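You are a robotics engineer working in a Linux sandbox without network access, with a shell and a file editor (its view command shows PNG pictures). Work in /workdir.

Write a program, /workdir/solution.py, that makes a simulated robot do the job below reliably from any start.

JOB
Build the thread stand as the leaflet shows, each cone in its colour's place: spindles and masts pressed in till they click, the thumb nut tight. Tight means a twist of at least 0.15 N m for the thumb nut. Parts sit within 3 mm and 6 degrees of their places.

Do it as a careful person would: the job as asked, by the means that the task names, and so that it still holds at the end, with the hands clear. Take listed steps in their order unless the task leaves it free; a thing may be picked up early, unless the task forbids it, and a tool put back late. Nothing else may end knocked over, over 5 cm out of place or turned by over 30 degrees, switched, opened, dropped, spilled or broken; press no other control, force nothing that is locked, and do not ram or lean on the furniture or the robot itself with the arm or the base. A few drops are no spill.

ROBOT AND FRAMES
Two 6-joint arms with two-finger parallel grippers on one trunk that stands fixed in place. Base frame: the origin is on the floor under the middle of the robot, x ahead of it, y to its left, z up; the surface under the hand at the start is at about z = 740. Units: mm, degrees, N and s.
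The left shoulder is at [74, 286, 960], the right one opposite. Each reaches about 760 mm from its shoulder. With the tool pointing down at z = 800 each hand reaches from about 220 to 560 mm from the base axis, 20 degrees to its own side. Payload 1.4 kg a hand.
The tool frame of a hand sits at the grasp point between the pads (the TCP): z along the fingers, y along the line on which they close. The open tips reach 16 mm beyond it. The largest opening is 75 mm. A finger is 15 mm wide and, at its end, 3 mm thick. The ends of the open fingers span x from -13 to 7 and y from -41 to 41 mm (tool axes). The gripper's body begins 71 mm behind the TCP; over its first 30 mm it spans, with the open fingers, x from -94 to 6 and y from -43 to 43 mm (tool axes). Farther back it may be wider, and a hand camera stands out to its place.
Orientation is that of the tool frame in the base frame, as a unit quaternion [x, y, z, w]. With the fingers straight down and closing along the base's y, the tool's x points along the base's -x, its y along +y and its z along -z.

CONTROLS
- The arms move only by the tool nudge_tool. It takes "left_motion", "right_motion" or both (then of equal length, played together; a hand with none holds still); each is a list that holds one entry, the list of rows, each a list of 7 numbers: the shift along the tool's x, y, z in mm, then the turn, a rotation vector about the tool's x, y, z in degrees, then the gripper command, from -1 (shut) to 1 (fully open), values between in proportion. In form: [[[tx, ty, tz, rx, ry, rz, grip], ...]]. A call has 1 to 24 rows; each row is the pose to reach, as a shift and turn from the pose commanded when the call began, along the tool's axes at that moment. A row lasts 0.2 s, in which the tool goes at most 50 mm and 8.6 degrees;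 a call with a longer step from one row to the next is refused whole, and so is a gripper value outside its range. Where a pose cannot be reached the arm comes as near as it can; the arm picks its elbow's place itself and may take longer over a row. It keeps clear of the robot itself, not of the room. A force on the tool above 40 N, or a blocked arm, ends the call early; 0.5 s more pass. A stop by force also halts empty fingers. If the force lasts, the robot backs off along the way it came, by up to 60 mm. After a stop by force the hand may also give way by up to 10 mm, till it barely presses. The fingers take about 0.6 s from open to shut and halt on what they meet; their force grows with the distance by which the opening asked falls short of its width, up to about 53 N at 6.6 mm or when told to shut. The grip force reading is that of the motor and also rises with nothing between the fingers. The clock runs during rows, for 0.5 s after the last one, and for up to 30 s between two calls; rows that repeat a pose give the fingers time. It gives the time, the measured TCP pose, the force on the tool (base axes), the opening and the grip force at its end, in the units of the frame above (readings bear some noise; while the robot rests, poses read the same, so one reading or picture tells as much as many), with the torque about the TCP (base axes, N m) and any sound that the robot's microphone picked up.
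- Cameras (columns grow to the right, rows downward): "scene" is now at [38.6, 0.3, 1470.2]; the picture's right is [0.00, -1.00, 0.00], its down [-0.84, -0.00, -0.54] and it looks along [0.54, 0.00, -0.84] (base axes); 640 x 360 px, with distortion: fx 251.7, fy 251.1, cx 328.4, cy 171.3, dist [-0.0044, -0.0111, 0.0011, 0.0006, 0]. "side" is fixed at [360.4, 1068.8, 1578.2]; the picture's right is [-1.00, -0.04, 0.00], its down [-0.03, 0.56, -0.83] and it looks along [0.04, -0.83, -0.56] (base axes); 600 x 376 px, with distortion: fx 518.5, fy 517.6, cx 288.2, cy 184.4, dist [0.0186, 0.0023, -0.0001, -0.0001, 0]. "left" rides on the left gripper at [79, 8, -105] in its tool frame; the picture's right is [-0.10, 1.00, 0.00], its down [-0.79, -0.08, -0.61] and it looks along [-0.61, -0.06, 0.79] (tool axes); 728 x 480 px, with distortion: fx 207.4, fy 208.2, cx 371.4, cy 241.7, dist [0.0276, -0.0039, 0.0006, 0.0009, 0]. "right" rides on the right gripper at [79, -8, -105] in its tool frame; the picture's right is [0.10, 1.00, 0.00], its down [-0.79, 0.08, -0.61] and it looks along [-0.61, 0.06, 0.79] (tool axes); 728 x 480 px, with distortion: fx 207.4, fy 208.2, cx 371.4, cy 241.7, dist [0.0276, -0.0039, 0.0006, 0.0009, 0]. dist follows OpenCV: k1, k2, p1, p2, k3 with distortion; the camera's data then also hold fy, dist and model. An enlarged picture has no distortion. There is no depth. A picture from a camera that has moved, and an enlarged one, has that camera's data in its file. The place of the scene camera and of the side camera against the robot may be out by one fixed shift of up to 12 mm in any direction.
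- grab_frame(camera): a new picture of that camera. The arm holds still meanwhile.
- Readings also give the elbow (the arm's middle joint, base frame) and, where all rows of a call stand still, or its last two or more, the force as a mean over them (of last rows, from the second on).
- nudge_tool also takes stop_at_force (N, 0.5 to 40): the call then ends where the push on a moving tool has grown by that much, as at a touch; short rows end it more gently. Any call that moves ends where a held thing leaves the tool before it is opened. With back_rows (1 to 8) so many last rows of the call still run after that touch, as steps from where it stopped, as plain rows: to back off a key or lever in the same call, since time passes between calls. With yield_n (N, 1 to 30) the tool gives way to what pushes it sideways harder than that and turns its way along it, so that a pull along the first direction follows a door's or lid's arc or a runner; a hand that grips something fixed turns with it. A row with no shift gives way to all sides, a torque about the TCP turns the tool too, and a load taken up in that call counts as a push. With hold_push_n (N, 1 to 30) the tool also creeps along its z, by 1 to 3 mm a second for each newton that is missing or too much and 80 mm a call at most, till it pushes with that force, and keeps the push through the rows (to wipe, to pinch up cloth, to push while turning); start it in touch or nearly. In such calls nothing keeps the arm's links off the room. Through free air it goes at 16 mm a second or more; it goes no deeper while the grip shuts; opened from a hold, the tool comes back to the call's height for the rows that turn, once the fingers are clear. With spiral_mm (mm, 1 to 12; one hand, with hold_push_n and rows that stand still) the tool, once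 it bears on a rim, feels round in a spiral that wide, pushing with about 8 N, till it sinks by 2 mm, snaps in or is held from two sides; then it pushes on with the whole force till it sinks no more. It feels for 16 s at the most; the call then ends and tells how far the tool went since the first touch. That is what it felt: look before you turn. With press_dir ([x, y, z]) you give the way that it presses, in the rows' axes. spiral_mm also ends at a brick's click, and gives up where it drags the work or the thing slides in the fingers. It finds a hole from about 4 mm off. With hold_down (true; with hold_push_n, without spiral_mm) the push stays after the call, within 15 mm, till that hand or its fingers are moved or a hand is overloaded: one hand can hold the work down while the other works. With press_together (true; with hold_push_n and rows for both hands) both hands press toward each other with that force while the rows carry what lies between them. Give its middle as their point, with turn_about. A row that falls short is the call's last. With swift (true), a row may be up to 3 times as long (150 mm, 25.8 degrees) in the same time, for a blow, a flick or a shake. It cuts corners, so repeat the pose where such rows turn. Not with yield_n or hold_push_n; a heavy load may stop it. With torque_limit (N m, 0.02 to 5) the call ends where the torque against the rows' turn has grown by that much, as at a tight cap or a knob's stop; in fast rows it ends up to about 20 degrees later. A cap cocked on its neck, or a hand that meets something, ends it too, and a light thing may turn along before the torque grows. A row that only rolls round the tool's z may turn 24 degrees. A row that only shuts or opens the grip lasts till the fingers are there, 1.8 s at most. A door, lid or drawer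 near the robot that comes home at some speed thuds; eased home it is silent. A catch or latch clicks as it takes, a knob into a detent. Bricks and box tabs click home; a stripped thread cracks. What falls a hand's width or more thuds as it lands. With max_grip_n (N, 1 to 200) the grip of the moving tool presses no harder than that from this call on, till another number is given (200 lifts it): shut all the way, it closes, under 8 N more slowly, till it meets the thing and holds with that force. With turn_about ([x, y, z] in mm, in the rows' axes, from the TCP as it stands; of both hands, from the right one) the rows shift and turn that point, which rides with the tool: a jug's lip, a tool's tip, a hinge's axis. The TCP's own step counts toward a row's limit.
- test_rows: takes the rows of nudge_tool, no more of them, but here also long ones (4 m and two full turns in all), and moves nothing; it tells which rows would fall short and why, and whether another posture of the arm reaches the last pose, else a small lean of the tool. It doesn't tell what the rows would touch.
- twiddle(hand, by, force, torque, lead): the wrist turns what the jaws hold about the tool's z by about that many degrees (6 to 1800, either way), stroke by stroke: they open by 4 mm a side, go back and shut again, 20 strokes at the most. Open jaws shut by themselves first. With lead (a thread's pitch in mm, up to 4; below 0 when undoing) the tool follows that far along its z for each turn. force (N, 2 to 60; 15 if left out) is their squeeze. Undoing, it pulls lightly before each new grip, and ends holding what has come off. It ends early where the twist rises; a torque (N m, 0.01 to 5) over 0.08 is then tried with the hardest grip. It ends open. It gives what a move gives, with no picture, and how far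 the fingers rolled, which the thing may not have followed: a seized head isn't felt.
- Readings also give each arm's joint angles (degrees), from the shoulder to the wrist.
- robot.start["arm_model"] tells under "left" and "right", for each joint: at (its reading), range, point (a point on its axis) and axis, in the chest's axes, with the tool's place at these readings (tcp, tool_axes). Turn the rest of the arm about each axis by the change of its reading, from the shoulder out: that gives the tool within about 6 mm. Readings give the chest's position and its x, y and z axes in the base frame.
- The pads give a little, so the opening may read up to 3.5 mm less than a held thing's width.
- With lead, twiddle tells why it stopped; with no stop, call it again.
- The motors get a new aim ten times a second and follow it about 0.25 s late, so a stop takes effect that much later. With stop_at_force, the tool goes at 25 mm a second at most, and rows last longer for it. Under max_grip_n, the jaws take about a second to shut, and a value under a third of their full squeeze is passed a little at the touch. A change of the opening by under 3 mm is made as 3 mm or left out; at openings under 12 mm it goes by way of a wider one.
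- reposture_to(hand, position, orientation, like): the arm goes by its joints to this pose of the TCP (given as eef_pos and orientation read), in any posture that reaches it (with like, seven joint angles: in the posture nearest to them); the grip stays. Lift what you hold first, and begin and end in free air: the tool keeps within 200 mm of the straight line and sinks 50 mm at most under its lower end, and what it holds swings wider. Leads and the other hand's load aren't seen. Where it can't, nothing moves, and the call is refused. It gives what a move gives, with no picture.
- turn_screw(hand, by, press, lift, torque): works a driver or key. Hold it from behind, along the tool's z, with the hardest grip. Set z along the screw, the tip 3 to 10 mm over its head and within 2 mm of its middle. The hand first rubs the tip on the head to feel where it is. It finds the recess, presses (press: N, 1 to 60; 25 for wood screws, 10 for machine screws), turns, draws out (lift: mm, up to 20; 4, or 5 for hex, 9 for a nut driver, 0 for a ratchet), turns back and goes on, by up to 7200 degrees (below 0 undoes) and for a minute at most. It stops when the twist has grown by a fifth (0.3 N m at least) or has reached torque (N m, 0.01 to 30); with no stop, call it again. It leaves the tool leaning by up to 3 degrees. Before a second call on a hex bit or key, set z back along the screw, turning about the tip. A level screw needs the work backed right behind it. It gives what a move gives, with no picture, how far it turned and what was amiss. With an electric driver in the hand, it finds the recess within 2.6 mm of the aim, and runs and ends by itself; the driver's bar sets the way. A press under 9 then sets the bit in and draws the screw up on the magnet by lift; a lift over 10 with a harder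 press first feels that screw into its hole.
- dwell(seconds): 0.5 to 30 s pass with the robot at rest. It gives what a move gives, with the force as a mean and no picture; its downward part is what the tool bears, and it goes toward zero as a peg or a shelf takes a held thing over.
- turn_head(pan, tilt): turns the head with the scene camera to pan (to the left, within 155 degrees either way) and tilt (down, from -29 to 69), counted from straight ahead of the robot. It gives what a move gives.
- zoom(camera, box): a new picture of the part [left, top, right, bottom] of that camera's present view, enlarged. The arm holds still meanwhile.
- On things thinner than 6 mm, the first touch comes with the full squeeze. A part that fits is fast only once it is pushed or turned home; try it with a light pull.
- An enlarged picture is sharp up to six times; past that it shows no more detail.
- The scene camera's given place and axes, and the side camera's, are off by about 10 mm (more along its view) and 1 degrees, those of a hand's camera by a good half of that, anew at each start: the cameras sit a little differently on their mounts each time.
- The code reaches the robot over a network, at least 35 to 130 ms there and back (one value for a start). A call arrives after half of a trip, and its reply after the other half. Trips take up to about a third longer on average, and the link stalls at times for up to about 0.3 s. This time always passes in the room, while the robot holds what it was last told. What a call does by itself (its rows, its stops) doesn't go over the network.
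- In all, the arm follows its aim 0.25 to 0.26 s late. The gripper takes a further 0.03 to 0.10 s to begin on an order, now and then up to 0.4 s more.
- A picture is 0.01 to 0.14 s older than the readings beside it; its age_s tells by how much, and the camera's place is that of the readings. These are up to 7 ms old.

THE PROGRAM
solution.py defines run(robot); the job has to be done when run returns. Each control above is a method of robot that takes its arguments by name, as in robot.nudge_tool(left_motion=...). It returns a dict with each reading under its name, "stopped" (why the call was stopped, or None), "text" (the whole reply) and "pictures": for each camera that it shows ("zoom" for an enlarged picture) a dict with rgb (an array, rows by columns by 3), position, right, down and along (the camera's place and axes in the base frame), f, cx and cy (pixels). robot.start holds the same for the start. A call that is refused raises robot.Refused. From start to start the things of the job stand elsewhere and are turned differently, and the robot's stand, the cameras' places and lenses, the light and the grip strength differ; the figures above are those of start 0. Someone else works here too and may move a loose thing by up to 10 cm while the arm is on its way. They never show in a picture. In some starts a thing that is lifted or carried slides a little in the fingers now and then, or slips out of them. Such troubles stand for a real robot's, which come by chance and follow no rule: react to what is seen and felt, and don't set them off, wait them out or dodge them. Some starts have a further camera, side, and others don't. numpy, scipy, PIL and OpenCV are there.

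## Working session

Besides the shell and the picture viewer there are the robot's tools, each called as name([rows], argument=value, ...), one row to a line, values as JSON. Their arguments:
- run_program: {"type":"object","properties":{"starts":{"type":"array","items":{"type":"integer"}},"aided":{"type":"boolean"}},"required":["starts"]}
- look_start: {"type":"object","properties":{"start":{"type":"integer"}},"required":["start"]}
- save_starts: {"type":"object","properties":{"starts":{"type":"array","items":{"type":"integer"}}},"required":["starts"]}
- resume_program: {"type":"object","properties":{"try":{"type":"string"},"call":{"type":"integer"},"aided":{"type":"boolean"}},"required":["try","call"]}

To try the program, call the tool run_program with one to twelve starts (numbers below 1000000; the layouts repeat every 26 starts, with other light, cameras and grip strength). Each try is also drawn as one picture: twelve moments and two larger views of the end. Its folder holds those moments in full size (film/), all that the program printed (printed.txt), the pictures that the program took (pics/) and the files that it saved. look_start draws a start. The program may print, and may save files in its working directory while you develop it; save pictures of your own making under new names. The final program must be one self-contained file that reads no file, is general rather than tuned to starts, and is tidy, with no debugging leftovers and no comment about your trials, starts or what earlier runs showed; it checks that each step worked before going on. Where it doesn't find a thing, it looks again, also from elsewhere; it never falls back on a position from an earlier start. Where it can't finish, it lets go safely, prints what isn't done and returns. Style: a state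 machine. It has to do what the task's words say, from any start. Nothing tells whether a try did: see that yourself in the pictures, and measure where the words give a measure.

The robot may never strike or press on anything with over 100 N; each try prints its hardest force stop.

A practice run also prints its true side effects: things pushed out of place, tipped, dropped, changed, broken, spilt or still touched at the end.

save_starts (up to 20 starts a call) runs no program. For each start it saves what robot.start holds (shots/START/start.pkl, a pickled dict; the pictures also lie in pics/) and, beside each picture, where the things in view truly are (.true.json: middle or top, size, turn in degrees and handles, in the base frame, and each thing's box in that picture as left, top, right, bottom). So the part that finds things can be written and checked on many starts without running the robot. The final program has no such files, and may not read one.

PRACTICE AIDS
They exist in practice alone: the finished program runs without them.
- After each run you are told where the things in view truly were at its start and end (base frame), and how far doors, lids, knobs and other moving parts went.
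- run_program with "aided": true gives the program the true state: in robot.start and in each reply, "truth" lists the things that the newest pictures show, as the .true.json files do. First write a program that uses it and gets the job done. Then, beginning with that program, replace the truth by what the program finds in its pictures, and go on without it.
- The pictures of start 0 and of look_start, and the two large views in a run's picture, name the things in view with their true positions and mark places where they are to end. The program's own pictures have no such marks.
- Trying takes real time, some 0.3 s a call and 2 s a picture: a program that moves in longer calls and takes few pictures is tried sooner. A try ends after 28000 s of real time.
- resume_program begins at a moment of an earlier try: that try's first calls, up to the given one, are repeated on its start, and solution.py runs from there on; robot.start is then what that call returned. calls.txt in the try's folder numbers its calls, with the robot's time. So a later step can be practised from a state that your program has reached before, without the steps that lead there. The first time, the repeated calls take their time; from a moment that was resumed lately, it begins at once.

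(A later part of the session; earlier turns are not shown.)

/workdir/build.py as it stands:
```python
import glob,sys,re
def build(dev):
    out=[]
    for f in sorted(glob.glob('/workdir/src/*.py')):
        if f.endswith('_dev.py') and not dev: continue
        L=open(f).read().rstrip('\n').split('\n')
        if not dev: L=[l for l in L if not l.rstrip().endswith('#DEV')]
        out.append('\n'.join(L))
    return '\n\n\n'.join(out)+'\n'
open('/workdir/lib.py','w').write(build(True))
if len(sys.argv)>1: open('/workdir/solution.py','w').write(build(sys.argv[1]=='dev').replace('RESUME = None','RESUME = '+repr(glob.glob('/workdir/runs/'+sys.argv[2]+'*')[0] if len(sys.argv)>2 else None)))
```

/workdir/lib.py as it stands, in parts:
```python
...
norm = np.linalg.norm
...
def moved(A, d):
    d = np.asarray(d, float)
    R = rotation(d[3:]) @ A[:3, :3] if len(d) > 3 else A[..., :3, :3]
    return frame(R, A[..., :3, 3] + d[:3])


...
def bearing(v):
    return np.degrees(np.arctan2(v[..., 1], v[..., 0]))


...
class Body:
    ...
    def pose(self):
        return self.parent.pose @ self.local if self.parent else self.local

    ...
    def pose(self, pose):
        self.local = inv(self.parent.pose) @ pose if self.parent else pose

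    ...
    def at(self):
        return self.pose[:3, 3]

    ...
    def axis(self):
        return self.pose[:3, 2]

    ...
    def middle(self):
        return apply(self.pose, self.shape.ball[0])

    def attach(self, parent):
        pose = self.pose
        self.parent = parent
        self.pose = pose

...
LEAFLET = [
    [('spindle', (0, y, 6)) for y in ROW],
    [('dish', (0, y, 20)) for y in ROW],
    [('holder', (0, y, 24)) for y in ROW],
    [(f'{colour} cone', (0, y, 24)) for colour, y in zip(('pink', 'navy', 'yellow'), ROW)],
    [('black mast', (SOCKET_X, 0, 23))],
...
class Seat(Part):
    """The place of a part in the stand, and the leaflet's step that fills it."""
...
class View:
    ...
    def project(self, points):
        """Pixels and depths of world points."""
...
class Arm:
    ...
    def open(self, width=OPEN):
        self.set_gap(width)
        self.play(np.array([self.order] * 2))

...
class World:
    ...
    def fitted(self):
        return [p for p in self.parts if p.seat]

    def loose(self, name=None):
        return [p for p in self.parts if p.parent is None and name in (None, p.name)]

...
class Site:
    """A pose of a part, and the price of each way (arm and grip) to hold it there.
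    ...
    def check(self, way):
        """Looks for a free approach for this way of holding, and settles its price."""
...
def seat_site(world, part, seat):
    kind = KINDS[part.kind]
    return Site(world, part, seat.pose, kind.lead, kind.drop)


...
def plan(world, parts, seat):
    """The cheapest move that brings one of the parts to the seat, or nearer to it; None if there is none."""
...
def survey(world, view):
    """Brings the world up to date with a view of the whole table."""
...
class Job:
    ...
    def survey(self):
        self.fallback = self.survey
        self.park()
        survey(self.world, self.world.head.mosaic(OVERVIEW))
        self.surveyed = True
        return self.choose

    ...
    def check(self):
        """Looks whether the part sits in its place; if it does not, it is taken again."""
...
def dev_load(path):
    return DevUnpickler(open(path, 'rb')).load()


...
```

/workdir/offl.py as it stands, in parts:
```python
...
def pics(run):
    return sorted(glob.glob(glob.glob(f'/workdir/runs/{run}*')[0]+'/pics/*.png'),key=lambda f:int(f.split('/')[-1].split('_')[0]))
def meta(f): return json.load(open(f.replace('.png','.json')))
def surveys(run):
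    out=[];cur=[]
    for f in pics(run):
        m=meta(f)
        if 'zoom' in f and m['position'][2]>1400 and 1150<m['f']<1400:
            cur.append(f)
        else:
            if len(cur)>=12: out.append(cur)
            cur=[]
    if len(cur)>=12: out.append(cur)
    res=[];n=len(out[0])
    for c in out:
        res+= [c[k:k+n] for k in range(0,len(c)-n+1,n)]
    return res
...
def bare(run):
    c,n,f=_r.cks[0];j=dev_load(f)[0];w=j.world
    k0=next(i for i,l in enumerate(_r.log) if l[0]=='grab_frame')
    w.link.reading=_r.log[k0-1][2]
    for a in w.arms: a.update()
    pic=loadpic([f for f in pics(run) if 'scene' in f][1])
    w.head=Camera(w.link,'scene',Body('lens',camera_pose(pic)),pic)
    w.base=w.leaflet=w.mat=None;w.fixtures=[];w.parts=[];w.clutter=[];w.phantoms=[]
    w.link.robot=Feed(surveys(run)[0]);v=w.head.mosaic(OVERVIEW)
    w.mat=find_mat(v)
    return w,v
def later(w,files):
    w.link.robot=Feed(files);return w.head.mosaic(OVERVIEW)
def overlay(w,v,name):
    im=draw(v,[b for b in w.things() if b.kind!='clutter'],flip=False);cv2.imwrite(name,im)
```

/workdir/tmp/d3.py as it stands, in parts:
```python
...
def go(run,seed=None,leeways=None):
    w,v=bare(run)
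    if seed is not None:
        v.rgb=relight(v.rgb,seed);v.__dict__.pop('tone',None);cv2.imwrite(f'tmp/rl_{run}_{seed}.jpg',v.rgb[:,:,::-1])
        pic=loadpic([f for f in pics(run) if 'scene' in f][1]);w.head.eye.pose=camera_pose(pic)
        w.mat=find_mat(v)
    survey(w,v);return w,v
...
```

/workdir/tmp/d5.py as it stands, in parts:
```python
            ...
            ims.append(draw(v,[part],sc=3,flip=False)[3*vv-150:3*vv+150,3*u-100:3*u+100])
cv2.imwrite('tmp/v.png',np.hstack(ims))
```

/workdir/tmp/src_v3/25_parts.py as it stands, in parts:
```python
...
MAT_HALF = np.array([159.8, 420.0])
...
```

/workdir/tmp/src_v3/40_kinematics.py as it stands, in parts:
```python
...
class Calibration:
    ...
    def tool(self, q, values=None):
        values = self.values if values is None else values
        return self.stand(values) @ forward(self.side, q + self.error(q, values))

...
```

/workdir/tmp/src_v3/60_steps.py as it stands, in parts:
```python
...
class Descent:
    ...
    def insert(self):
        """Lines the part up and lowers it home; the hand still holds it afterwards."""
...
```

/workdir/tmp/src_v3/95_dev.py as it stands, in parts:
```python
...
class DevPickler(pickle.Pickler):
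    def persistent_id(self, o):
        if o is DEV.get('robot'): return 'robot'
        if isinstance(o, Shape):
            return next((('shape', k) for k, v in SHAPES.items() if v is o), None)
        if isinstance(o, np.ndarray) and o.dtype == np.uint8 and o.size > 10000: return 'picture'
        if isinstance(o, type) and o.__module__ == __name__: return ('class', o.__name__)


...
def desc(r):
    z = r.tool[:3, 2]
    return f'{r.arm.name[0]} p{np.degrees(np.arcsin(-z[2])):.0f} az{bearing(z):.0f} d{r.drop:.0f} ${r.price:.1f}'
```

View /workdir/runs/045_start301/film.png

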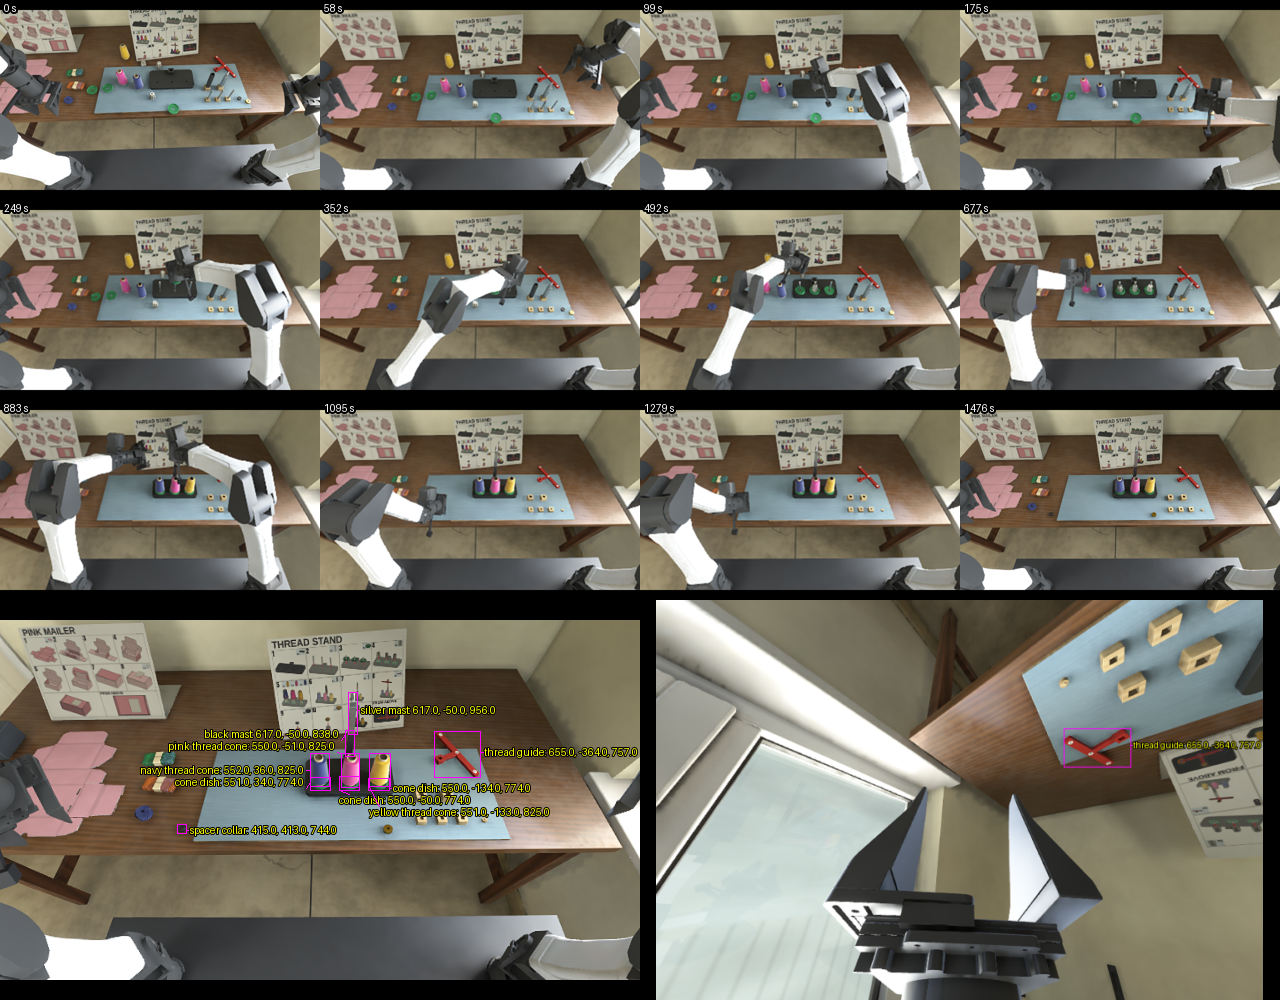

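View /workdir/runs/045_start304/film.png

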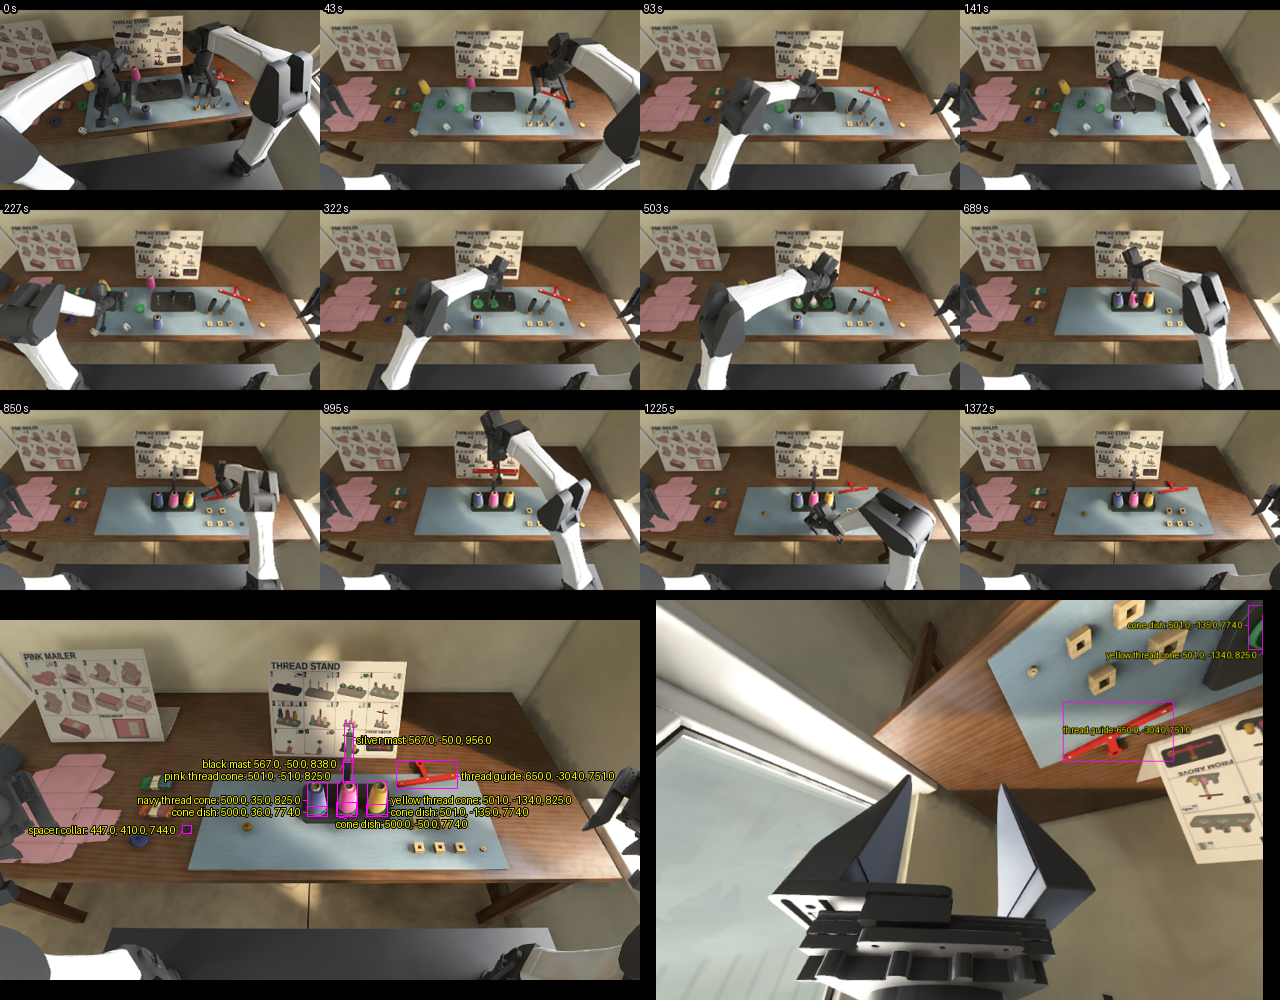

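```bash
cd /workdir && sed -n 140,275p src/60_steps.py; cat > tmp/d9.py <<'EOF'
import sys;sys.path.insert(0,'/workdir');sys.path.insert(0,'/workdir/tmp')
from d3 import *
run=sys.argv[1];S=surveys(run);print([s[0].split('/')[-1] for s in S])
w,v=go(run);print('leaflet',w.leaflet.at,bearing(w.leaflet.pose[:3,0]),'base',w.base.at,'mat',w.mat.at)
overlay(w,v,f'tmp/sv_{run}.png')
seats=[Seat(k,n,p,w.base) for k,st in enumerate(LEAFLET) for n,p in st]
for s in seats:
    if s.name=='guide': break
    p=w.loose(s.name)[0];p.pose=s.pose;p.attach(w.base);p.seat=s;p.sunk=0
v=later(w,S[-1]);survey(w,v);overlay(w,v,f'tmp/sv2_{run}.png')
print([(p.name,p.at.round(),p.axis.round(1)) for p in w.loose()],len(w.fitted()),'clutter',[c.middle.round() for c in w.clutter])
DevPickler(open(f'tmp/w_{run}.pkl','wb')).dump((w,s))
g=w.loose('guide')[0];a=Site(w,g,g.pose);b=seat_site(w,g,s)
for site in (a,b):
    for way in np.flatnonzero(np.isfinite(site.price)): site.check(way)
    print('ways',[(k,desc(r)) for k,r in site.reaches.items() if r],len(site.reaches))
for _ in range(3):
    t=time.time();m=plan(w,[g],s);print(m and (m.price,m.seat,len(m.onward)),time.time()-t)
EOF
export OMP_NUM_THREADS=1 OPENBLAS_NUM_THREADS=1
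sed -i "s/if o is DEV.get('robot'): return 'robot'/if o is DEV.get('robot') or type(o).__name__ == 'Feed': return 'robot'/" src/95_dev.py; python3 build.py
(timeout 300 python3 tmp/d9.py 045_start301 > tmp/a.txt 2>&1 &) ; timeout 300 python3 tmp/d9.py 045_start304 > tmp/b.txt 2>&1; sleep 10; cat tmp/a.txt tmp/b.txt | sed 's/np.int64//g' | cut -c1-1500
```

```text
        world, arm, kind, part = self.world, self.arm, self.kind, self.part
        self.hover(kind.lead + 10)
        entry = apply(self.place.pose, [(0, 0, kind.lead + z) for z in (1, 3, 5)])
        eyes, ahead = [arm], unit((entry[0] - arm.eye.at) * (1, 1, 0))
        flanks = part.at - 2 * EZ + np.outer((-11, 11), ahead)
        if kind.within < 1.8 and world.watch(world.other(arm), np.vstack([entry, flanks]), across=ahead):
            eyes.append(world.other(arm))
        for _ in range(3):
            if not sight(world, part, eyes, np.vstack([entry, part.corners]), clasp(arm)):
                raise Setback(f'the {part.name} cannot be made out in the hand')
            off = change(arm.tool.pose, self.tool_at(kind.lead + 2.5))
            arm.way_out = self.tool_at(kind.lead + 10)
            arm.settle(self.tool_at(kind.lead + 2.5), part.at, kind.within * 0.7, 5)
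            say('aligned', len(eyes), off, change(self.place.pose, part.pose))  #DEV
            if norm(off[:2]) < 6 and norm(off[3:]) < 4:
                break
        world.park(world.other(arm))

    def push(self, heights, force, offsets=None, twists=None):
        """A row for each height, with a straight downward force and, if given, sideways offsets and twists."""
        arm, count = self.arm, len(heights)
        offsets = np.zeros((count, 3)) if offsets is None else offsets
        twists = np.zeros(count) if twists is None else twists
        tool, pivot = self.tool_at(0), self.place.at
        poses = [moved(turned(tool, EZ * t, pivot), EZ * h + d) for h, d, t in zip(heights, offsets, twists)]
        arm.drive(arm.model.solve(np.array(poses)), arm.strain(arm.q, offsets * 0.08 - EZ * force, self.part.at))
        say('push', force, round(heights[-1], 1), norm(offsets, axis=1).max().round(1), change(self.place.pose, self.part.pose), arm.read('ft_force'))  #DEV

    def circle(self, inner, outer):
        t = np.linspace(0, 1, 23)
        radius = inner + (outer - inner) * t
        twists = 0 * t if self.kind.round else radius * np.sin(t * 2 * np.pi)
        self.push(np.full(len(t), self.height), 1.5, heading(t * 1080) * radius[:, None], twists)

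    def feel(self, level, near):
        """Works the part down to this height with a light push, circling ever wider where it sticks too high."""
        radii, start = [0, 2, 3.5, 5], self.height
        stuck = 0
        while self.height > level + 0.4 and stuck < len(radii):
            before = self.height
            if stuck:
                self.circle(*radii[stuck - 1:stuck + 1])
            else:
                step = min(np.clip(start - before, 3, 22), max(before - level - 3, 0.5))
                self.push(np.linspace(before, before - step, int(step / 5) + 3), 0.9)
            stuck = 0 if before - self.height > 2 else stuck + 1
            if stuck and self.height < level + near:
                break
        return self.height < level + near

    def press(self, snapped):
        """Pushes harder and harder till the part snaps in."""
        arm, posture, point = self.arm, self.arm.q, self.part.at
        self.world.base_play = BASE_PUSHED
        with contextlib.suppress(Setback):
            for force in (8, 13, 18, 23, 28, 33):
                if not snapped():
                    arm.lean(posture, -EZ * force, point)
                    say('press', force, arm.read('ft_force'), change(self.place.pose, self.part.pose))  #DEV
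        arm.lean(posture, -EZ * 0.5, point)
        return snapped()

    def insert(self):
        """Lines the part up and lowers it home; the hand still holds it afterwards."""
        arm, kind, heard = self.arm, self.kind, len(self.arm.link.heard)

        def snapped():
            return any('snap' in sound or 'click' in sound for sound in arm.link.heard[heard:])

        self.line_up()
        arm.glide(self.tool_at(kind.lead - 2.5), 3.0, free=False)
        if kind.free < kind.lead - 5:
            arm.glide(self.tool_at(max(kind.free, self.reach.drop)), 10.0, free=False)
        say('glided', change(self.place.pose, self.part.pose))  #DEV
        home = self.feel(max(self.reach.drop, kind.level), kind.near) and (not kind.snaps or self.press(snapped))
        arm.relax()
        if not home:
            arm.missed.append(self.reach.tool)
            self.world.base_play = BASE_PUSHED
            raise Setback(f'the {self.part.name} does not go into its place')

    def put_down(self):
        """Sets the part down gently."""
        self.hover(20)
        seen = sight(self.world, self.part, [self.arm], self.part.corners, clasp(self.arm))
        self.arm.way_out = self.tool_at(20)
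        self.arm.settle(self.tool_at(4 + self.reach.drop if seen else 10), self.part.at, 2.0, 2)
        self.push(np.linspace(self.height, (self.reach.drop or -1.5) if seen else 6, 5), 0.8)
        self.arm.relax()

    def release(self, height=0.0):
        """Lets the part go; it is taken to rest this high over its place, spun as it was held."""
        arm, part = self.arm, self.part
        spun = bearing((inv(self.place.pose) @ part.pose)[:3, 0])
        spun -= 0 if self.kind.round else wrap(spun, 360 / len(self.kind.spins))
        part.attach(None)
        part.pose = moved(self.place.pose @ spin(spun), EZ * height)
        arm.load, arm.way_out = None, moved(arm.tool.pose, self.reach.standoff)
        arm.open(self.reach.gap)
        arm.withdraw()


def new_target(world, move, start_afresh):
    """Finds a way to put down the held part as it now sits in the fingers: in its seat, or in a spare place."""
    seated = move.seat and seat_site(world, move.part, move.seat).best()
    for may_lie in (False, True) if start_afresh or not seated else ():
        for site in sorted(spare_sites(world, move.part, may_lie), key=lambda site: site.price.min()):
            if site.best():
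                move.target, move.putting, move.seat = site, site.best(), None
                return
    move.putting = seated or move.putting


def rakes(world, arm, dish):
    """Free ways on which the arm can draw the dish nearer, the best first, each with the tool's first pose and its stroke."""
    outward, distance = bearing(dish.at - arm.root), norm((dish.at - arm.root)[:2])
    others = [b for b in world.things() if b is not dish and (b is not world.mat or dish.at[2] < MAT_TOP - 4)]
    ways = heading(outward + 180 + np.arange(-60, 61, 15))[:, None] * np.arange(4, 52, 2)[:, None]
    free = np.cumprod([clearance(dish.at + level(circle(29), 5) + line[:, None], 0.0, others) > 1 for line in ways], axis=1)
    gain = free * (distance - norm((dish.at + ways - arm.root)[..., :2], axis=2) - 0.3 * norm(ways, axis=2))
    azimuth, pitch, roll, inset = grid(outward + np.array([-8, 0, 8]), range(25, 46, 5), range(-90, 91, 15), range(0, 17, 4))
    R, balls = aimed(azimuth, pitch, roll), arm.hand_balls(0)[:2 * len(FINGER_BALLS)]
    undersides = balls[:, :3] @ R.transpose(0, 2, 1) - np.outer(balls[:, 3], EZ)
    lowest = undersides[np.arange(len(R)), undersides[..., 2].argmin(1)]
    for line in [k for k in np.argsort(-gain.max(1)) if gain[k].max() > 2]:
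        way = ways[line, gain[line].argmax()]
        offsets = np.outer(inset, unit(way)) + EZ * RAKE_HEIGHT - lowest
        placed = undersides + offsets[:, None]
        play = 27 - ((norm(placed[..., :2], axis=2) + balls[:, 3]) * (placed[..., 2] < 12)).max(1)
        strokes = way + np.outer(np.clip(play, 0, 10), unit(way))
        tools = np.stack([frame(R, dish.at + offsets + d) for d in (0, EZ * 30, strokes / 2, strokes)])
        q = arm.model.solve(tools)
        room = slack(q).min(0)
        price = 20 / (np.maximum(room, 0) + 3) + (roll / 90) ** 2 + 12 / np.maximum(play, 1) + (45 - pitch) / 15
        for k in np.argsort(price):
            if room[k] > 0 and play[k] > 2.5 and world.room_at(arm, q[:, k], 0, but=[dish]).min() > 2:
['010_zoom.png', '371_zoom.png']
leaflet [784.23 -44.75 740.  ] 8.904938656479196 base [560.58 -57.36 749.  ] mat [544.71 -57.63 749.  ]
[('guide', array([ 655., -340.,  751.]), array([ 0., -0.,  1.])), ('collar', array([ 446., -425.,  757.]), array([ 0., -0.,  1.])), ('nut', array([ 427., -467.,  749.]), array([-0.,  0.,  1.])), ('navy cone', array([543., 133., 749.]), array([-0., -0.,  1.])), ('yellow cone', array([791., 239., 740.]), array([0., 0., 1.]))] 12 clutter [array([901., 677., 752.]), array([862., 677., 752.]), array([859., 592., 752.]), array([662., 261., 752.]), array([658., 541., 752.]), array([ 598., -299.,  752.]), array([ 592., -381.,  752.]), array([559., 505., 752.]), array([461., 521., 752.])]
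ways [((298), 'r p75 az-65 d0 $10.7'), ((299), 'r p68 az-65 d0 $15.1'), ((300), 'r p60 az-65 d0 $17.6'), ((301), 'r p53 az-65 d0 $26.3'), ((335), 'r p68 az-65 d0 $7.5'), ((336), 'r p60 az-65 d0 $9.7'), ((337), 'r p53 az-65 d0 $24.4'), ((437), 'r p45 az-65 d0 $8.1'), ((438), 'r p53 az-65 d0 $1.5'), ((439), 'r p60 az-65 d0 $4.6'), ((475), 'r p45 az-65 d0 $2.6'), ((476), 'r p53 az-65 d0 $3.2'), ((495), 'r p53 az25 d0 $3.6'), ((541), 'r p45 az25 d0 $2.2'), ((542), 'r p53 az25 d0 $2.3'), ((543), 'r p60 az25 d0 $2.5')] 24
ways [((10), 'l p8 az1 d0 $5.3'), ((11), 'l p15 az1 d0 $2.9'), ((12), 'l p23 az1 d0 $2.6'), ((47), 'l p15 az1 d0 $3.4'), ((48), 'l p23 az1 d0 $3.6'), ((49), 'l p30 az1 d0 $3.0'), ((260), 'l p0 az-89 d0 $6.1'), ((261), 'l p8 az-89 d0 $5.3'), ((262), 'l p15 az-89 d0 $4.4'), ((263), 'l p23 az-89 d0 $3.8'), ((285), 'r p8 az1 d0 $5.0'), ((286), 'r p15 az1 d0 $2.6'), ((287), 'r p23 az1 d0 $2.3'), ((288), 'r p30 az1 d0 $2.0'), ((289), 'r p38 az1 d0 $2.1'), ((322), 'r p15 az1 d0 $3.1'), ((323), 'r p23 az1 d0 $3.3'), ((324), 'r p30 az1 d0 $2.5'), ((325), 'r p38 az1 d0 $2.0'), ((368), 'r p7 az91 d0 $7.6'), ((369), 'r p15 az91 d0 $5.3'), ((370), 'r p22 az91 d0 $7.3'), ((507), 'r p37 az91 d0 $9.3'), ((508), 'r p30 az91 d0 $6.6'), ((509), 'r p22 az91 d0 $6.6'), ((510), 'r p15 az91 d0 $7.3'), ((511), 'r p7 az91 d0 $10.0')] 27
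(np.float64(36.18651217628912), None, 1) 0.6673579216003418
(np.float64(36.2829815162293), None, 1) 0.7054469585418701
(np.float64(37.16428579822897), None, 1) 0.45468616485595703
['011_zoom.png', '178_zoom.png', '247_zoom.png', '490_zoom.png', '520_zoom.png', '654_zoom.png']
leaflet [709.11 -17.41 740.  ] -1.7302816974393567 base [485.55 -49.69 749.  ] mat [469.6  -49.81 749.  ]
[('collar', array([ 365., -415.,  757.]), array([ 0., -0.,  1.])), ('nut', array([ 363., -528.,  740.]), array([-0.,  0.,  1.])), ('guide', array([ 665., -298.,  760.]), array([ 0.,  0., -1.]))] 14 clutter [array([866., 701., 752.]), array([797., 658., 752.]), array([591., 547., 752.]), array([493., 511., 752.]), array([394., 531., 752.])]
ways [((451), 'r p45 az10 d0 $6.3'), ((452), 'r p52 az10 d0 $4.0'), ((453), 'r p60 az10 d0 $4.0'), ((454), 'r p67 az10 d0 $7.0'), ((455), 'r p75 az10 d0 $7.6')] 40
ways [((10), 'l p8 az0 d0 $5.4'), ((11), 'l p15 az0 d0 $3.0'), ((12), 'l p23 az0 d0 $2.6'), ((13), 'l p30 az0 d0 $2.3'), ((14), 'l p38 az0 d0 $2.2'), ((47), 'l p15 az0 d0 $3.5'), ((48), 'l p23 az0 d0 $3.7'), ((49), 'l p30 az0 d0 $2.8'), ((50), 'l p38 az0 d0 $2.2'), ((260), 'l p-0 az-90 d0 $6.0'), ((261), 'l p7 az-90 d0 $5.2'), ((262), 'l p15 az-90 d0 $4.4'), ((263), 'l p22 az-90 d0 $3.7'), ((264), 'l p30 az-90 d0 $3.2'), ((265), 'l p37 az-90 d0 $2.9'), ((266), 'l p45 az-90 d0 $2.9'), ((285), 'r p8 az0 d0 $5.2'), ((286), 'r p15 az0 d0 $2.8'), ((287), 'r p23 az0 d0 $2.4'), ((288), 'r p30 az0 d0 $2.1'), ((289), 'r p38 az0 d0 $1.9'), ((290), 'r p45 az0 d0 $1.8'), ((322), 'r p15 az0 d0 $3.3'), ((323), 'r p23 az0 d0 $3.5'), ((324), 'r p30 az0 d0 $2.6'), ((325), 'r p38 az0 d0 $2.0'), ((326), 'r p45 az0 d0 $1.8'), ((327), 'r p53 az0 d0 $2.0'), ((368), 'r p8 az90 d0 $6.5'), ((369), 'r p15 az90 d0 $5.0'), ((370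), 'r p23 az90 d0 $4.1'), ((371), 'r p30 az90 d0 $3.5'), ((372), 'r p38 az90 d0 $3.3'), ((373), 'r p45 az90 d0 $3.7'), ((504), 'r p60 az90 d0 $7.1'), ((505), 'r p53 az90 d0 $6.0'), ((506), 'r p45 az90 d0 $5.9'), ((507), 'r p38 az90 d0 $6.1'), ((508), 'r p30 az90 d0 $6.4'), ((509), 'r p23 az90 d0 $6.8'), ((510), 'r p15 az90 d0 $7.9')] 41
None 0.22114133834838867
None 0.2178325653076172
None 0.21262574195861816
```

```bash
cd /workdir && cat > tmp/d10.py <<'EOF'
import sys;sys.path.insert(0,'/workdir')
from offl import *
run,t0,t1=sys.argv[1],float(sys.argv[2]),float(sys.argv[3])
C=[l.split() for l in open(f'runs/{run}/calls.txt')]
calls=[(int(c[0]),float(c[1])) for c in C if c[3] in('zoom','grab_frame')]
P=[f for f in pics(run) if not f.split('/')[-1].startswith('000')];print(len(calls),len(P))
ims=[]
for (c,t),f in zip(calls,P):
    m=meta(f)
    if t0<t<t1 and not(m['position'][2]>1400 and m['f']>1150):
        im=cv2.imread(f)
        if m['position'][2]<1400: im=im[::-1,::-1].copy()
        im=cv2.resize(im,(260,172),interpolation=cv2.INTER_AREA);cv2.putText(im,f'{c} {t:.0f}s',(3,14),0,.5,(0,255,255),1);ims.append(im)
while len(ims)%6: ims.append(0*ims[0])
cv2.imwrite('tmp/v.png',np.vstack([np.hstack(ims[k:k+6]) for k in range(0,len(ims),6)]));print(len(ims))
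EOF
python3 tmp/d10.py 045_start304 800 1230; cp tmp/v.png tmp/v2.png; python3 tmp/d10.py 045_start301 880 1130
```

```text
262 262
48
237 237
36
```

View /workdir/tmp/v2.png

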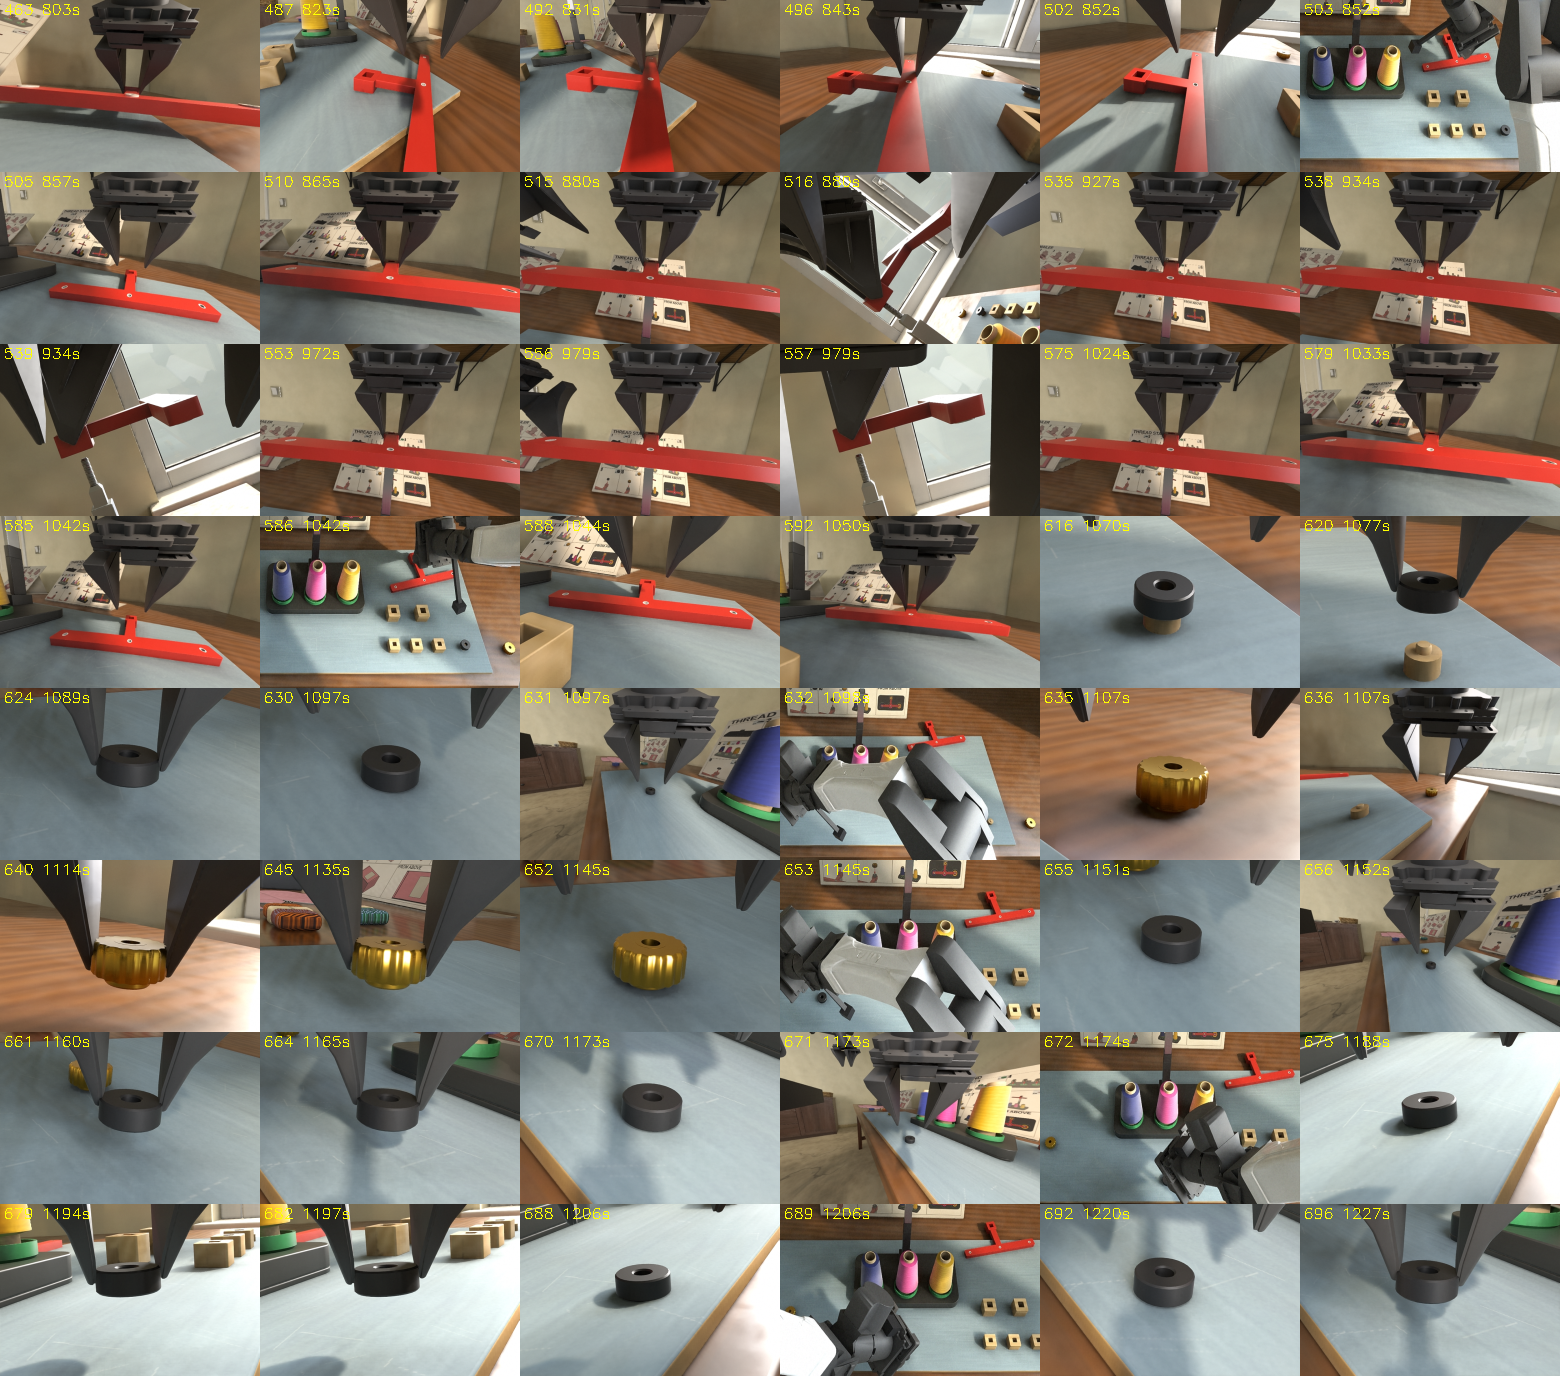

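View /workdir/tmp/v.png

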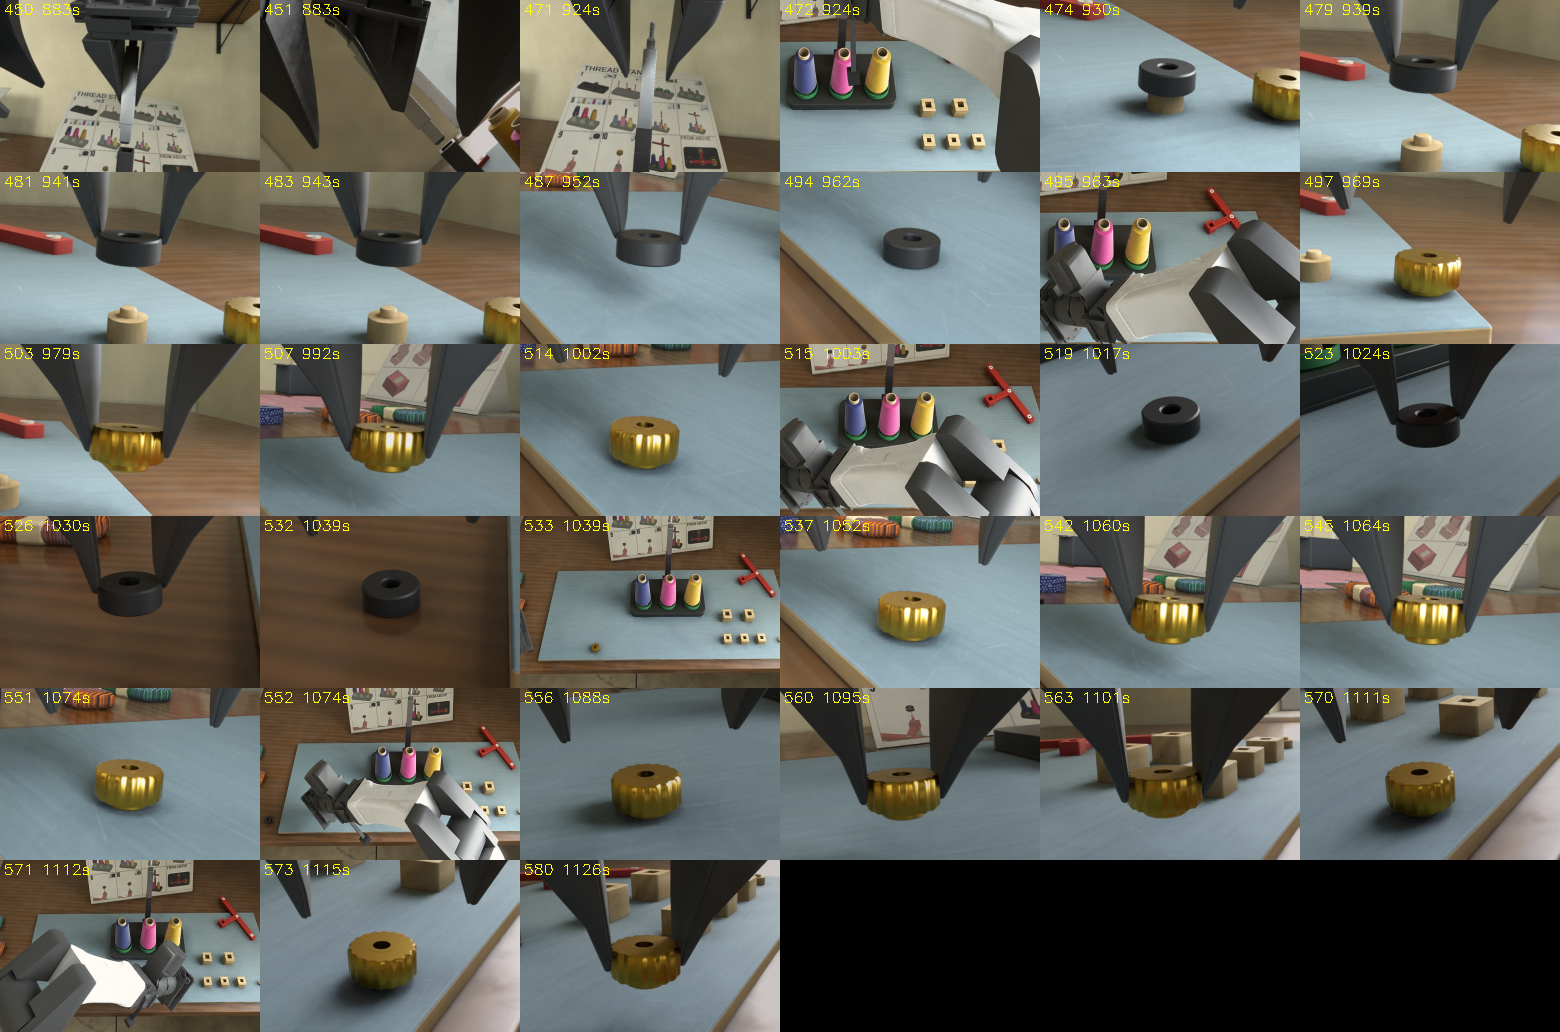

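```bash
cd /workdir && sed -n 1,75p src/40_kinematics.py; sed -n 300,354p src/60_steps.py; grep -n "'table'\|'guide'" -A3 src/25_parts.py | head -30; grep -n "def guide" -A16 src/25_parts.py; cat > tmp/d11.py <<'EOF'
import sys;sys.path.insert(0,'/workdir');sys.path.insert(0,'/workdir/tmp')
from d3 import *
w,s=dev_load('tmp/w_045_start301.pkl');g=w.loose('guide')[0];b0=w.base.pose.copy()
print(w.mat.at[0]-MAT_HALF[0])
for dx in (-30,-15,0,5,10,15,20,30):
    w.base.pose=moved(b0,(dx,0,0));b=seat_site(w,g,s)
    for way in np.flatnonzero(np.isfinite(b.price)): b.check(way)
    R=[r for r in b.reaches.values() if r and r.arm.name=='right']
    P=[plan(w,[g],s) for _ in range(4)]
    print(dx,round(norm((s.at-w.arms[1].root)[:2])),'max pitch',max(np.degrees(np.arcsin(-r.tool[2,2])) for r in R).round(),[m and round(m.price) for m in P],[m.onward[-1][:2,3].round() if m.onward else m.target.pose[:2,3].round() for m in P if m][:2])
a=cv2.imread('tmp/sv2_045_start304.png');ww,ss=dev_load('tmp/w_045_start304.pkl')
v=later(ww,surveys('045_start304')[-1]);u,vv=v.project(ww.loose('guide')[0].middle)[0].astype(int)
cv2.imwrite('tmp/v.png',cv2.resize(a[vv-110:vv+110,u-200:u+200],None,fx=2.5,fy=2.5,interpolation=cv2.INTER_CUBIC))
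EOF
python3 tmp/d11.py
```

```text
# ---------------------------------------------------------------- the arm's geometry

ROOT = np.array([60.0, 300.0, 960.0])
SHOULDER, UPPER_ARM, FOREARM, WRIST = 20.0, 264.0, np.array([245.0, 0, 60.0]), 74.0
WRIST_MOTOR, TOOL = 70.0, np.array([44.0, 0, 166.3])
STRAIGHT_ELBOW = np.degrees(np.arctan2(FOREARM[2], FOREARM[0]))
LOWEST = np.array([-100.0, -60, STRAIGHT_ELBOW + 8, -86, 8, -116])
HIGHEST = np.array([100.0, 110, 165, 86, 172, 116])
STIFFNESS = np.array([80.0, 80, 80, 12, 10, 10]) * np.pi / 180
FRICTION_LAG = np.array([0.12, 0.35, 0.15, 0.25, 0.15, 0.15])


def skeleton(side, q):
    """The tool's pose, and a point and the axis of each joint, for joint angles q."""
    q = np.asarray(q, float)
    R1 = about(2, -side * q[..., 0])
    R2 = R1 @ about(1, q[..., 1])
    R3 = R2 @ about(1, q[..., 2] - 90)
    R4 = R3 @ about(1, q[..., 3] - 90)
    R5 = R4 @ about(0, side * (q[..., 4] - 90))
    R6 = R5 @ about(2, side * q[..., 5]) * (-1, 1, -1)
    root = np.broadcast_to(ROOT * (1, side, 1), R1.shape[:-1])
    shoulder = root + R1[..., 0] * SHOULDER
    elbow = shoulder + R2[..., 2] * UPPER_ARM
    knuckle = elbow + R3 @ FOREARM
    wrist = knuckle - R4[..., 2] * WRIST
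    points = np.stack([root, shoulder, elbow, knuckle, wrist + R4[..., 0] * WRIST_MOTOR, wrist], -2)
    axes = np.stack([-side * R1[..., 2], *[R1[..., 1]] * 3, side * R4[..., 0], side * R5[..., 2]], -2)
    return frame(R6, wrist + R6 @ TOOL), points, axes


def forward(side, q):
    return skeleton(side, q)[0]


def inverse(side, pose):
    """Joint angles for tool poses; not a number where a pose is out of reach."""
    R = pose[..., :3, :3]
    wrist = pose[..., :3, 3] - R @ TOOL - ROOT * (1, side, 1)
    azimuth = bearing(wrist)
    R = about(2, -azimuth) @ R
    q5 = side * np.degrees(np.arcsin(np.clip(R[..., 1, 2], -1, 1)))
    lean = np.arctan2(-R[..., 0, 2], -R[..., 2, 2])
    out = norm(wrist[..., :2], axis=-1) - SHOULDER + WRIST * np.sin(lean)
    up = wrist[..., 2] + WRIST * np.cos(lean)
    fore = norm(FOREARM)
    cosine = (out ** 2 + up ** 2 - UPPER_ARM ** 2 - fore ** 2) / (2 * UPPER_ARM * fore)
    bend = np.arccos(np.where(np.abs(cosine) <= 1, cosine, np.nan))
    q2 = np.degrees(np.arctan2(out, up) - np.arctan2(fore * np.sin(bend), UPPER_ARM + fore * np.cos(bend)))
    q3 = np.degrees(bend) + STRAIGHT_ELBOW
    q4 = np.degrees(lean) + 180 - q2 - q3
    R = about(0, -side * q5) @ about(1, -np.degrees(lean)) @ R
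    q6 = side * bearing(-R[..., 0])
    return np.stack([-side * azimuth, q2, q3, q4, q5 + 90, q6], -1)


def slack(q):
    """Degrees left to the nearest joint limit; below zero where q is not feasible."""
    return np.nan_to_num(np.minimum(q - LOWEST, HIGHEST - q).min(-1), nan=-99.0)


def jacobian(side, q, point):
    """Millimetres (of the point) and degrees in world axes for each degree of each joint."""
    _, points, axes = skeleton(side, q)
    return np.vstack([np.cross(axes, point - points).T * np.pi / 180, axes.T])


class Calibration:
    """Learns from the hand camera's pictures where it truly is for given joint readings."""

    STAND, ZERO, GAIN, SAG, LOCAL, MOUNT = (slice(k, k + 6) for k in range(0, 36, 6))
    PRIOR = np.array([11, 11, 4, 0.4, 0.9, 0.9, 0.6, 1.5, 1.5, 3, 3, 3, 0.15, 0.25, 0.2, 0.2, 0.35, 0.1,
                      0.01, 0.1, 0.1, 0.3, 0.1, 0.05, 0.06, 0.08, 0.08, 0.12, 0.12, 0.12, 4, 4, 4, 0.45, 0.45, 0.45])
    NOISE = spread(0.05, 0.01)
    MEMORY = 60.0
        arm.way_out = moved(goal, EZ * 30)
        arm.drive(path, arm.strain(path[-1], -EZ * 0.7, dish.at))
        say('raked', change(goal, arm.tool.pose), arm.read('ft_force'))  #DEV
    dish.pose = moved(dish.pose, way)
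    arm.glide(moved(arm.tool.pose, EZ * 2 - unit(way) * 7), 4.0, free=False)
    arm.way_out = moved(arm.tool.pose, EZ * 35)
    arm.withdraw()


def base_shift(world):
    """The shift that brings the top of the mast within easy reach of an arm; None if it is so already."""
    base = world.base
    ways = np.transpose(grid(range(0, -41, -5), range(-30, 31, 10), 0))
    ways = ways[norm(ways, axis=1) <= 41]
    masts = apply(base.pose, (SOCKET_X, 0, 0)) + np.vstack([np.zeros(3), ways])
    distances = np.array([norm((masts - arm.root)[:, :2], axis=1) for arm in world.arms])
    say('mast distance', distances[:, 0])  #DEV
    if distances[:, 0].min() < EASY_REACH + 16:
        return None
    stock = np.mean([body.at for body in world.fixtures] or [base.at], axis=0)
    distance = distances[np.argmin(distances[:, 0] + [norm(arm.root - stock) / 10 for arm in world.arms])]
    rim = apply(base.pose, base.shape.edges[::8, :3] * (1, 1, 0) + (0, 0, 5))
    others = [b for b in world.things() if b not in (base, world.mat)]
    room = np.min([clearance(rim + ways[:, None] * share, 0.0, others) for share in (0.5, 1)], axis=0)
    price = np.maximum(distance[1:] - EASY_REACH, 0) + np.maximum(22 - room, 0) * 0.6 + np.abs(ways) @ (0.05, 0.15, 0)
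    way = ways[np.argmin(np.where(room > 4, price, np.inf))]
    return way if way.any() else None


def draw_base(world, way):
    """Slides the empty base along the mat by its socket."""
    base = world.base
    reach = Site(world, base, base.pose).best()
    if not reach:
        raise Setback('the base cannot be gripped')
    arm, corners = reach.arm, apply(base.pose, base.shape.tips)
    come_near(world, reach)
    world.locate([arm.camera.closeup(corners, 20)])
    close_on(base, reach)
    start, pose, force, gone = arm.tool.pose, base.pose, 5.0, 0.0
    world.base_play = spread((6, 6, 0.01), (0.01, 0.01, 4))
    while gone < norm(way) - 3 and force < 25:
        goal = arm.model.solve(moved(start, unit(way) * min(gone + 5, norm(way))))
        arm.lean(goal, unit(way) * force, arm.tool.at)
        before, gone = gone, (arm.tool.at - start[:3, 3]) @ unit(way) - FLEX * force
        force += 2.0 * (gone - before < 3)
        say('draw', force, gone, change(start, arm.tool.pose), arm.read('ft_force'))  #DEV
    arm.relax()
    arm.relax()
    base.pose = moved(pose, (arm.tool.at - start[:3, 3]) * (1, 1, 0))
    arm.way_out = moved(arm.tool.pose, reach.standoff)
    arm.open(reach.gap)
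    arm.withdraw()
    if not world.locate([arm.camera.whole()]):
        raise Setback('the base is not where it was drawn to')
17:    [('guide', (SOCKET_X, 0, 245))],
18-    [('collar', (SOCKET_X, 0, 261))],
19-    [('nut', (SOCKET_X, 0, 269))],
20-]
--
112:    'table': Shape().box(-100, 1200, -1200, 1200, -100, 0),
113-    'trunk': Shape().box(-200, 183, -420, 420, 600, 915).box(-100, 120, -370, 370, 900, 1080).box(-100, 70, -70, 70, 900, 1600),
114-    'mat': mat_shape(),
115-    'leaflet': leaflet_shape(),
--
126:    'guide': guide_shape(),
127-    'collar': Shape().drum(0.3, 10.9, 7.65, 10.9).bore(3.8, 0, 8),
128-    'nut': nut_shape(),
129-    'finger': finger_shape(1),
78:def guide_shape():
79-    shape = Shape().prism(square(23.5), 0, 15.8).rim(square(10.8), 15.8, hole=True)
80-    shape.prism(rectangle(-76, -58, -97.8, 97.8), 0, 9.8).prism(rectangle(-60, -10, -7.6, 7.6), 0, 9.8)
81-    for y in (-PITCH_Y, 0, PITCH_Y):
82-        shape.rim(circle(5.8, (-SOCKET_X, y), 20), 11, hole=True)
83-    return shape
84-
85-
86-def nut_shape():
87-    shape = Shape().drum(0, 7.4, 2.9, 7.4, top=False).drum(2.9, 12.6, 14, 12.6, False, False, False)
88-    return shape.prism(circle(11.7), 2.9, 14).bore(3.2, 0, 14)
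89-
90-
91-def leaflet_shape():
92-    face = apply(LEAFLET_FACE, level(rectangle(0, 300, -211, 211), 0))
93-    shape = Shape(4.0).solid(np.vstack([face, face * (1, 1, 0)]))
94-    for a, b in zip(face, np.roll(face, -1, 0)):
384.9063862324219
-30 569 max pitch 45.0 [None, 36, 37, 37] [array([481., 117.]), array([504., 217.])]
-15 582 max pitch 45.0 [34, 37, 37, 38] [array([474.,  69.]), array([472., 162.])]
0 596 max pitch 38.0 [36, 40, 34, 35] [array([ 486., -127.]), array([491., 227.])]
5 600 max pitch 38.0 [33, None, 35, 35] [array([ 498., -120.]), array([526., 216.])]
10 605 max pitch 38.0 [35, 35, None, 38] [array([494.,   4.]), array([499.,  -5.])]
15 609 max pitch 38.0 [34, 37, 37, 37] [array([488.,  19.]), array([502., -54.])]
20 614 max pitch 38.0 [33, 35, 34, 28] [array([504., 222.]), array([489.,   2.])]
30 623 max pitch 38.0 [26, 34, 37, 28] [array([518., -64.]), array([481., 101.])]
```

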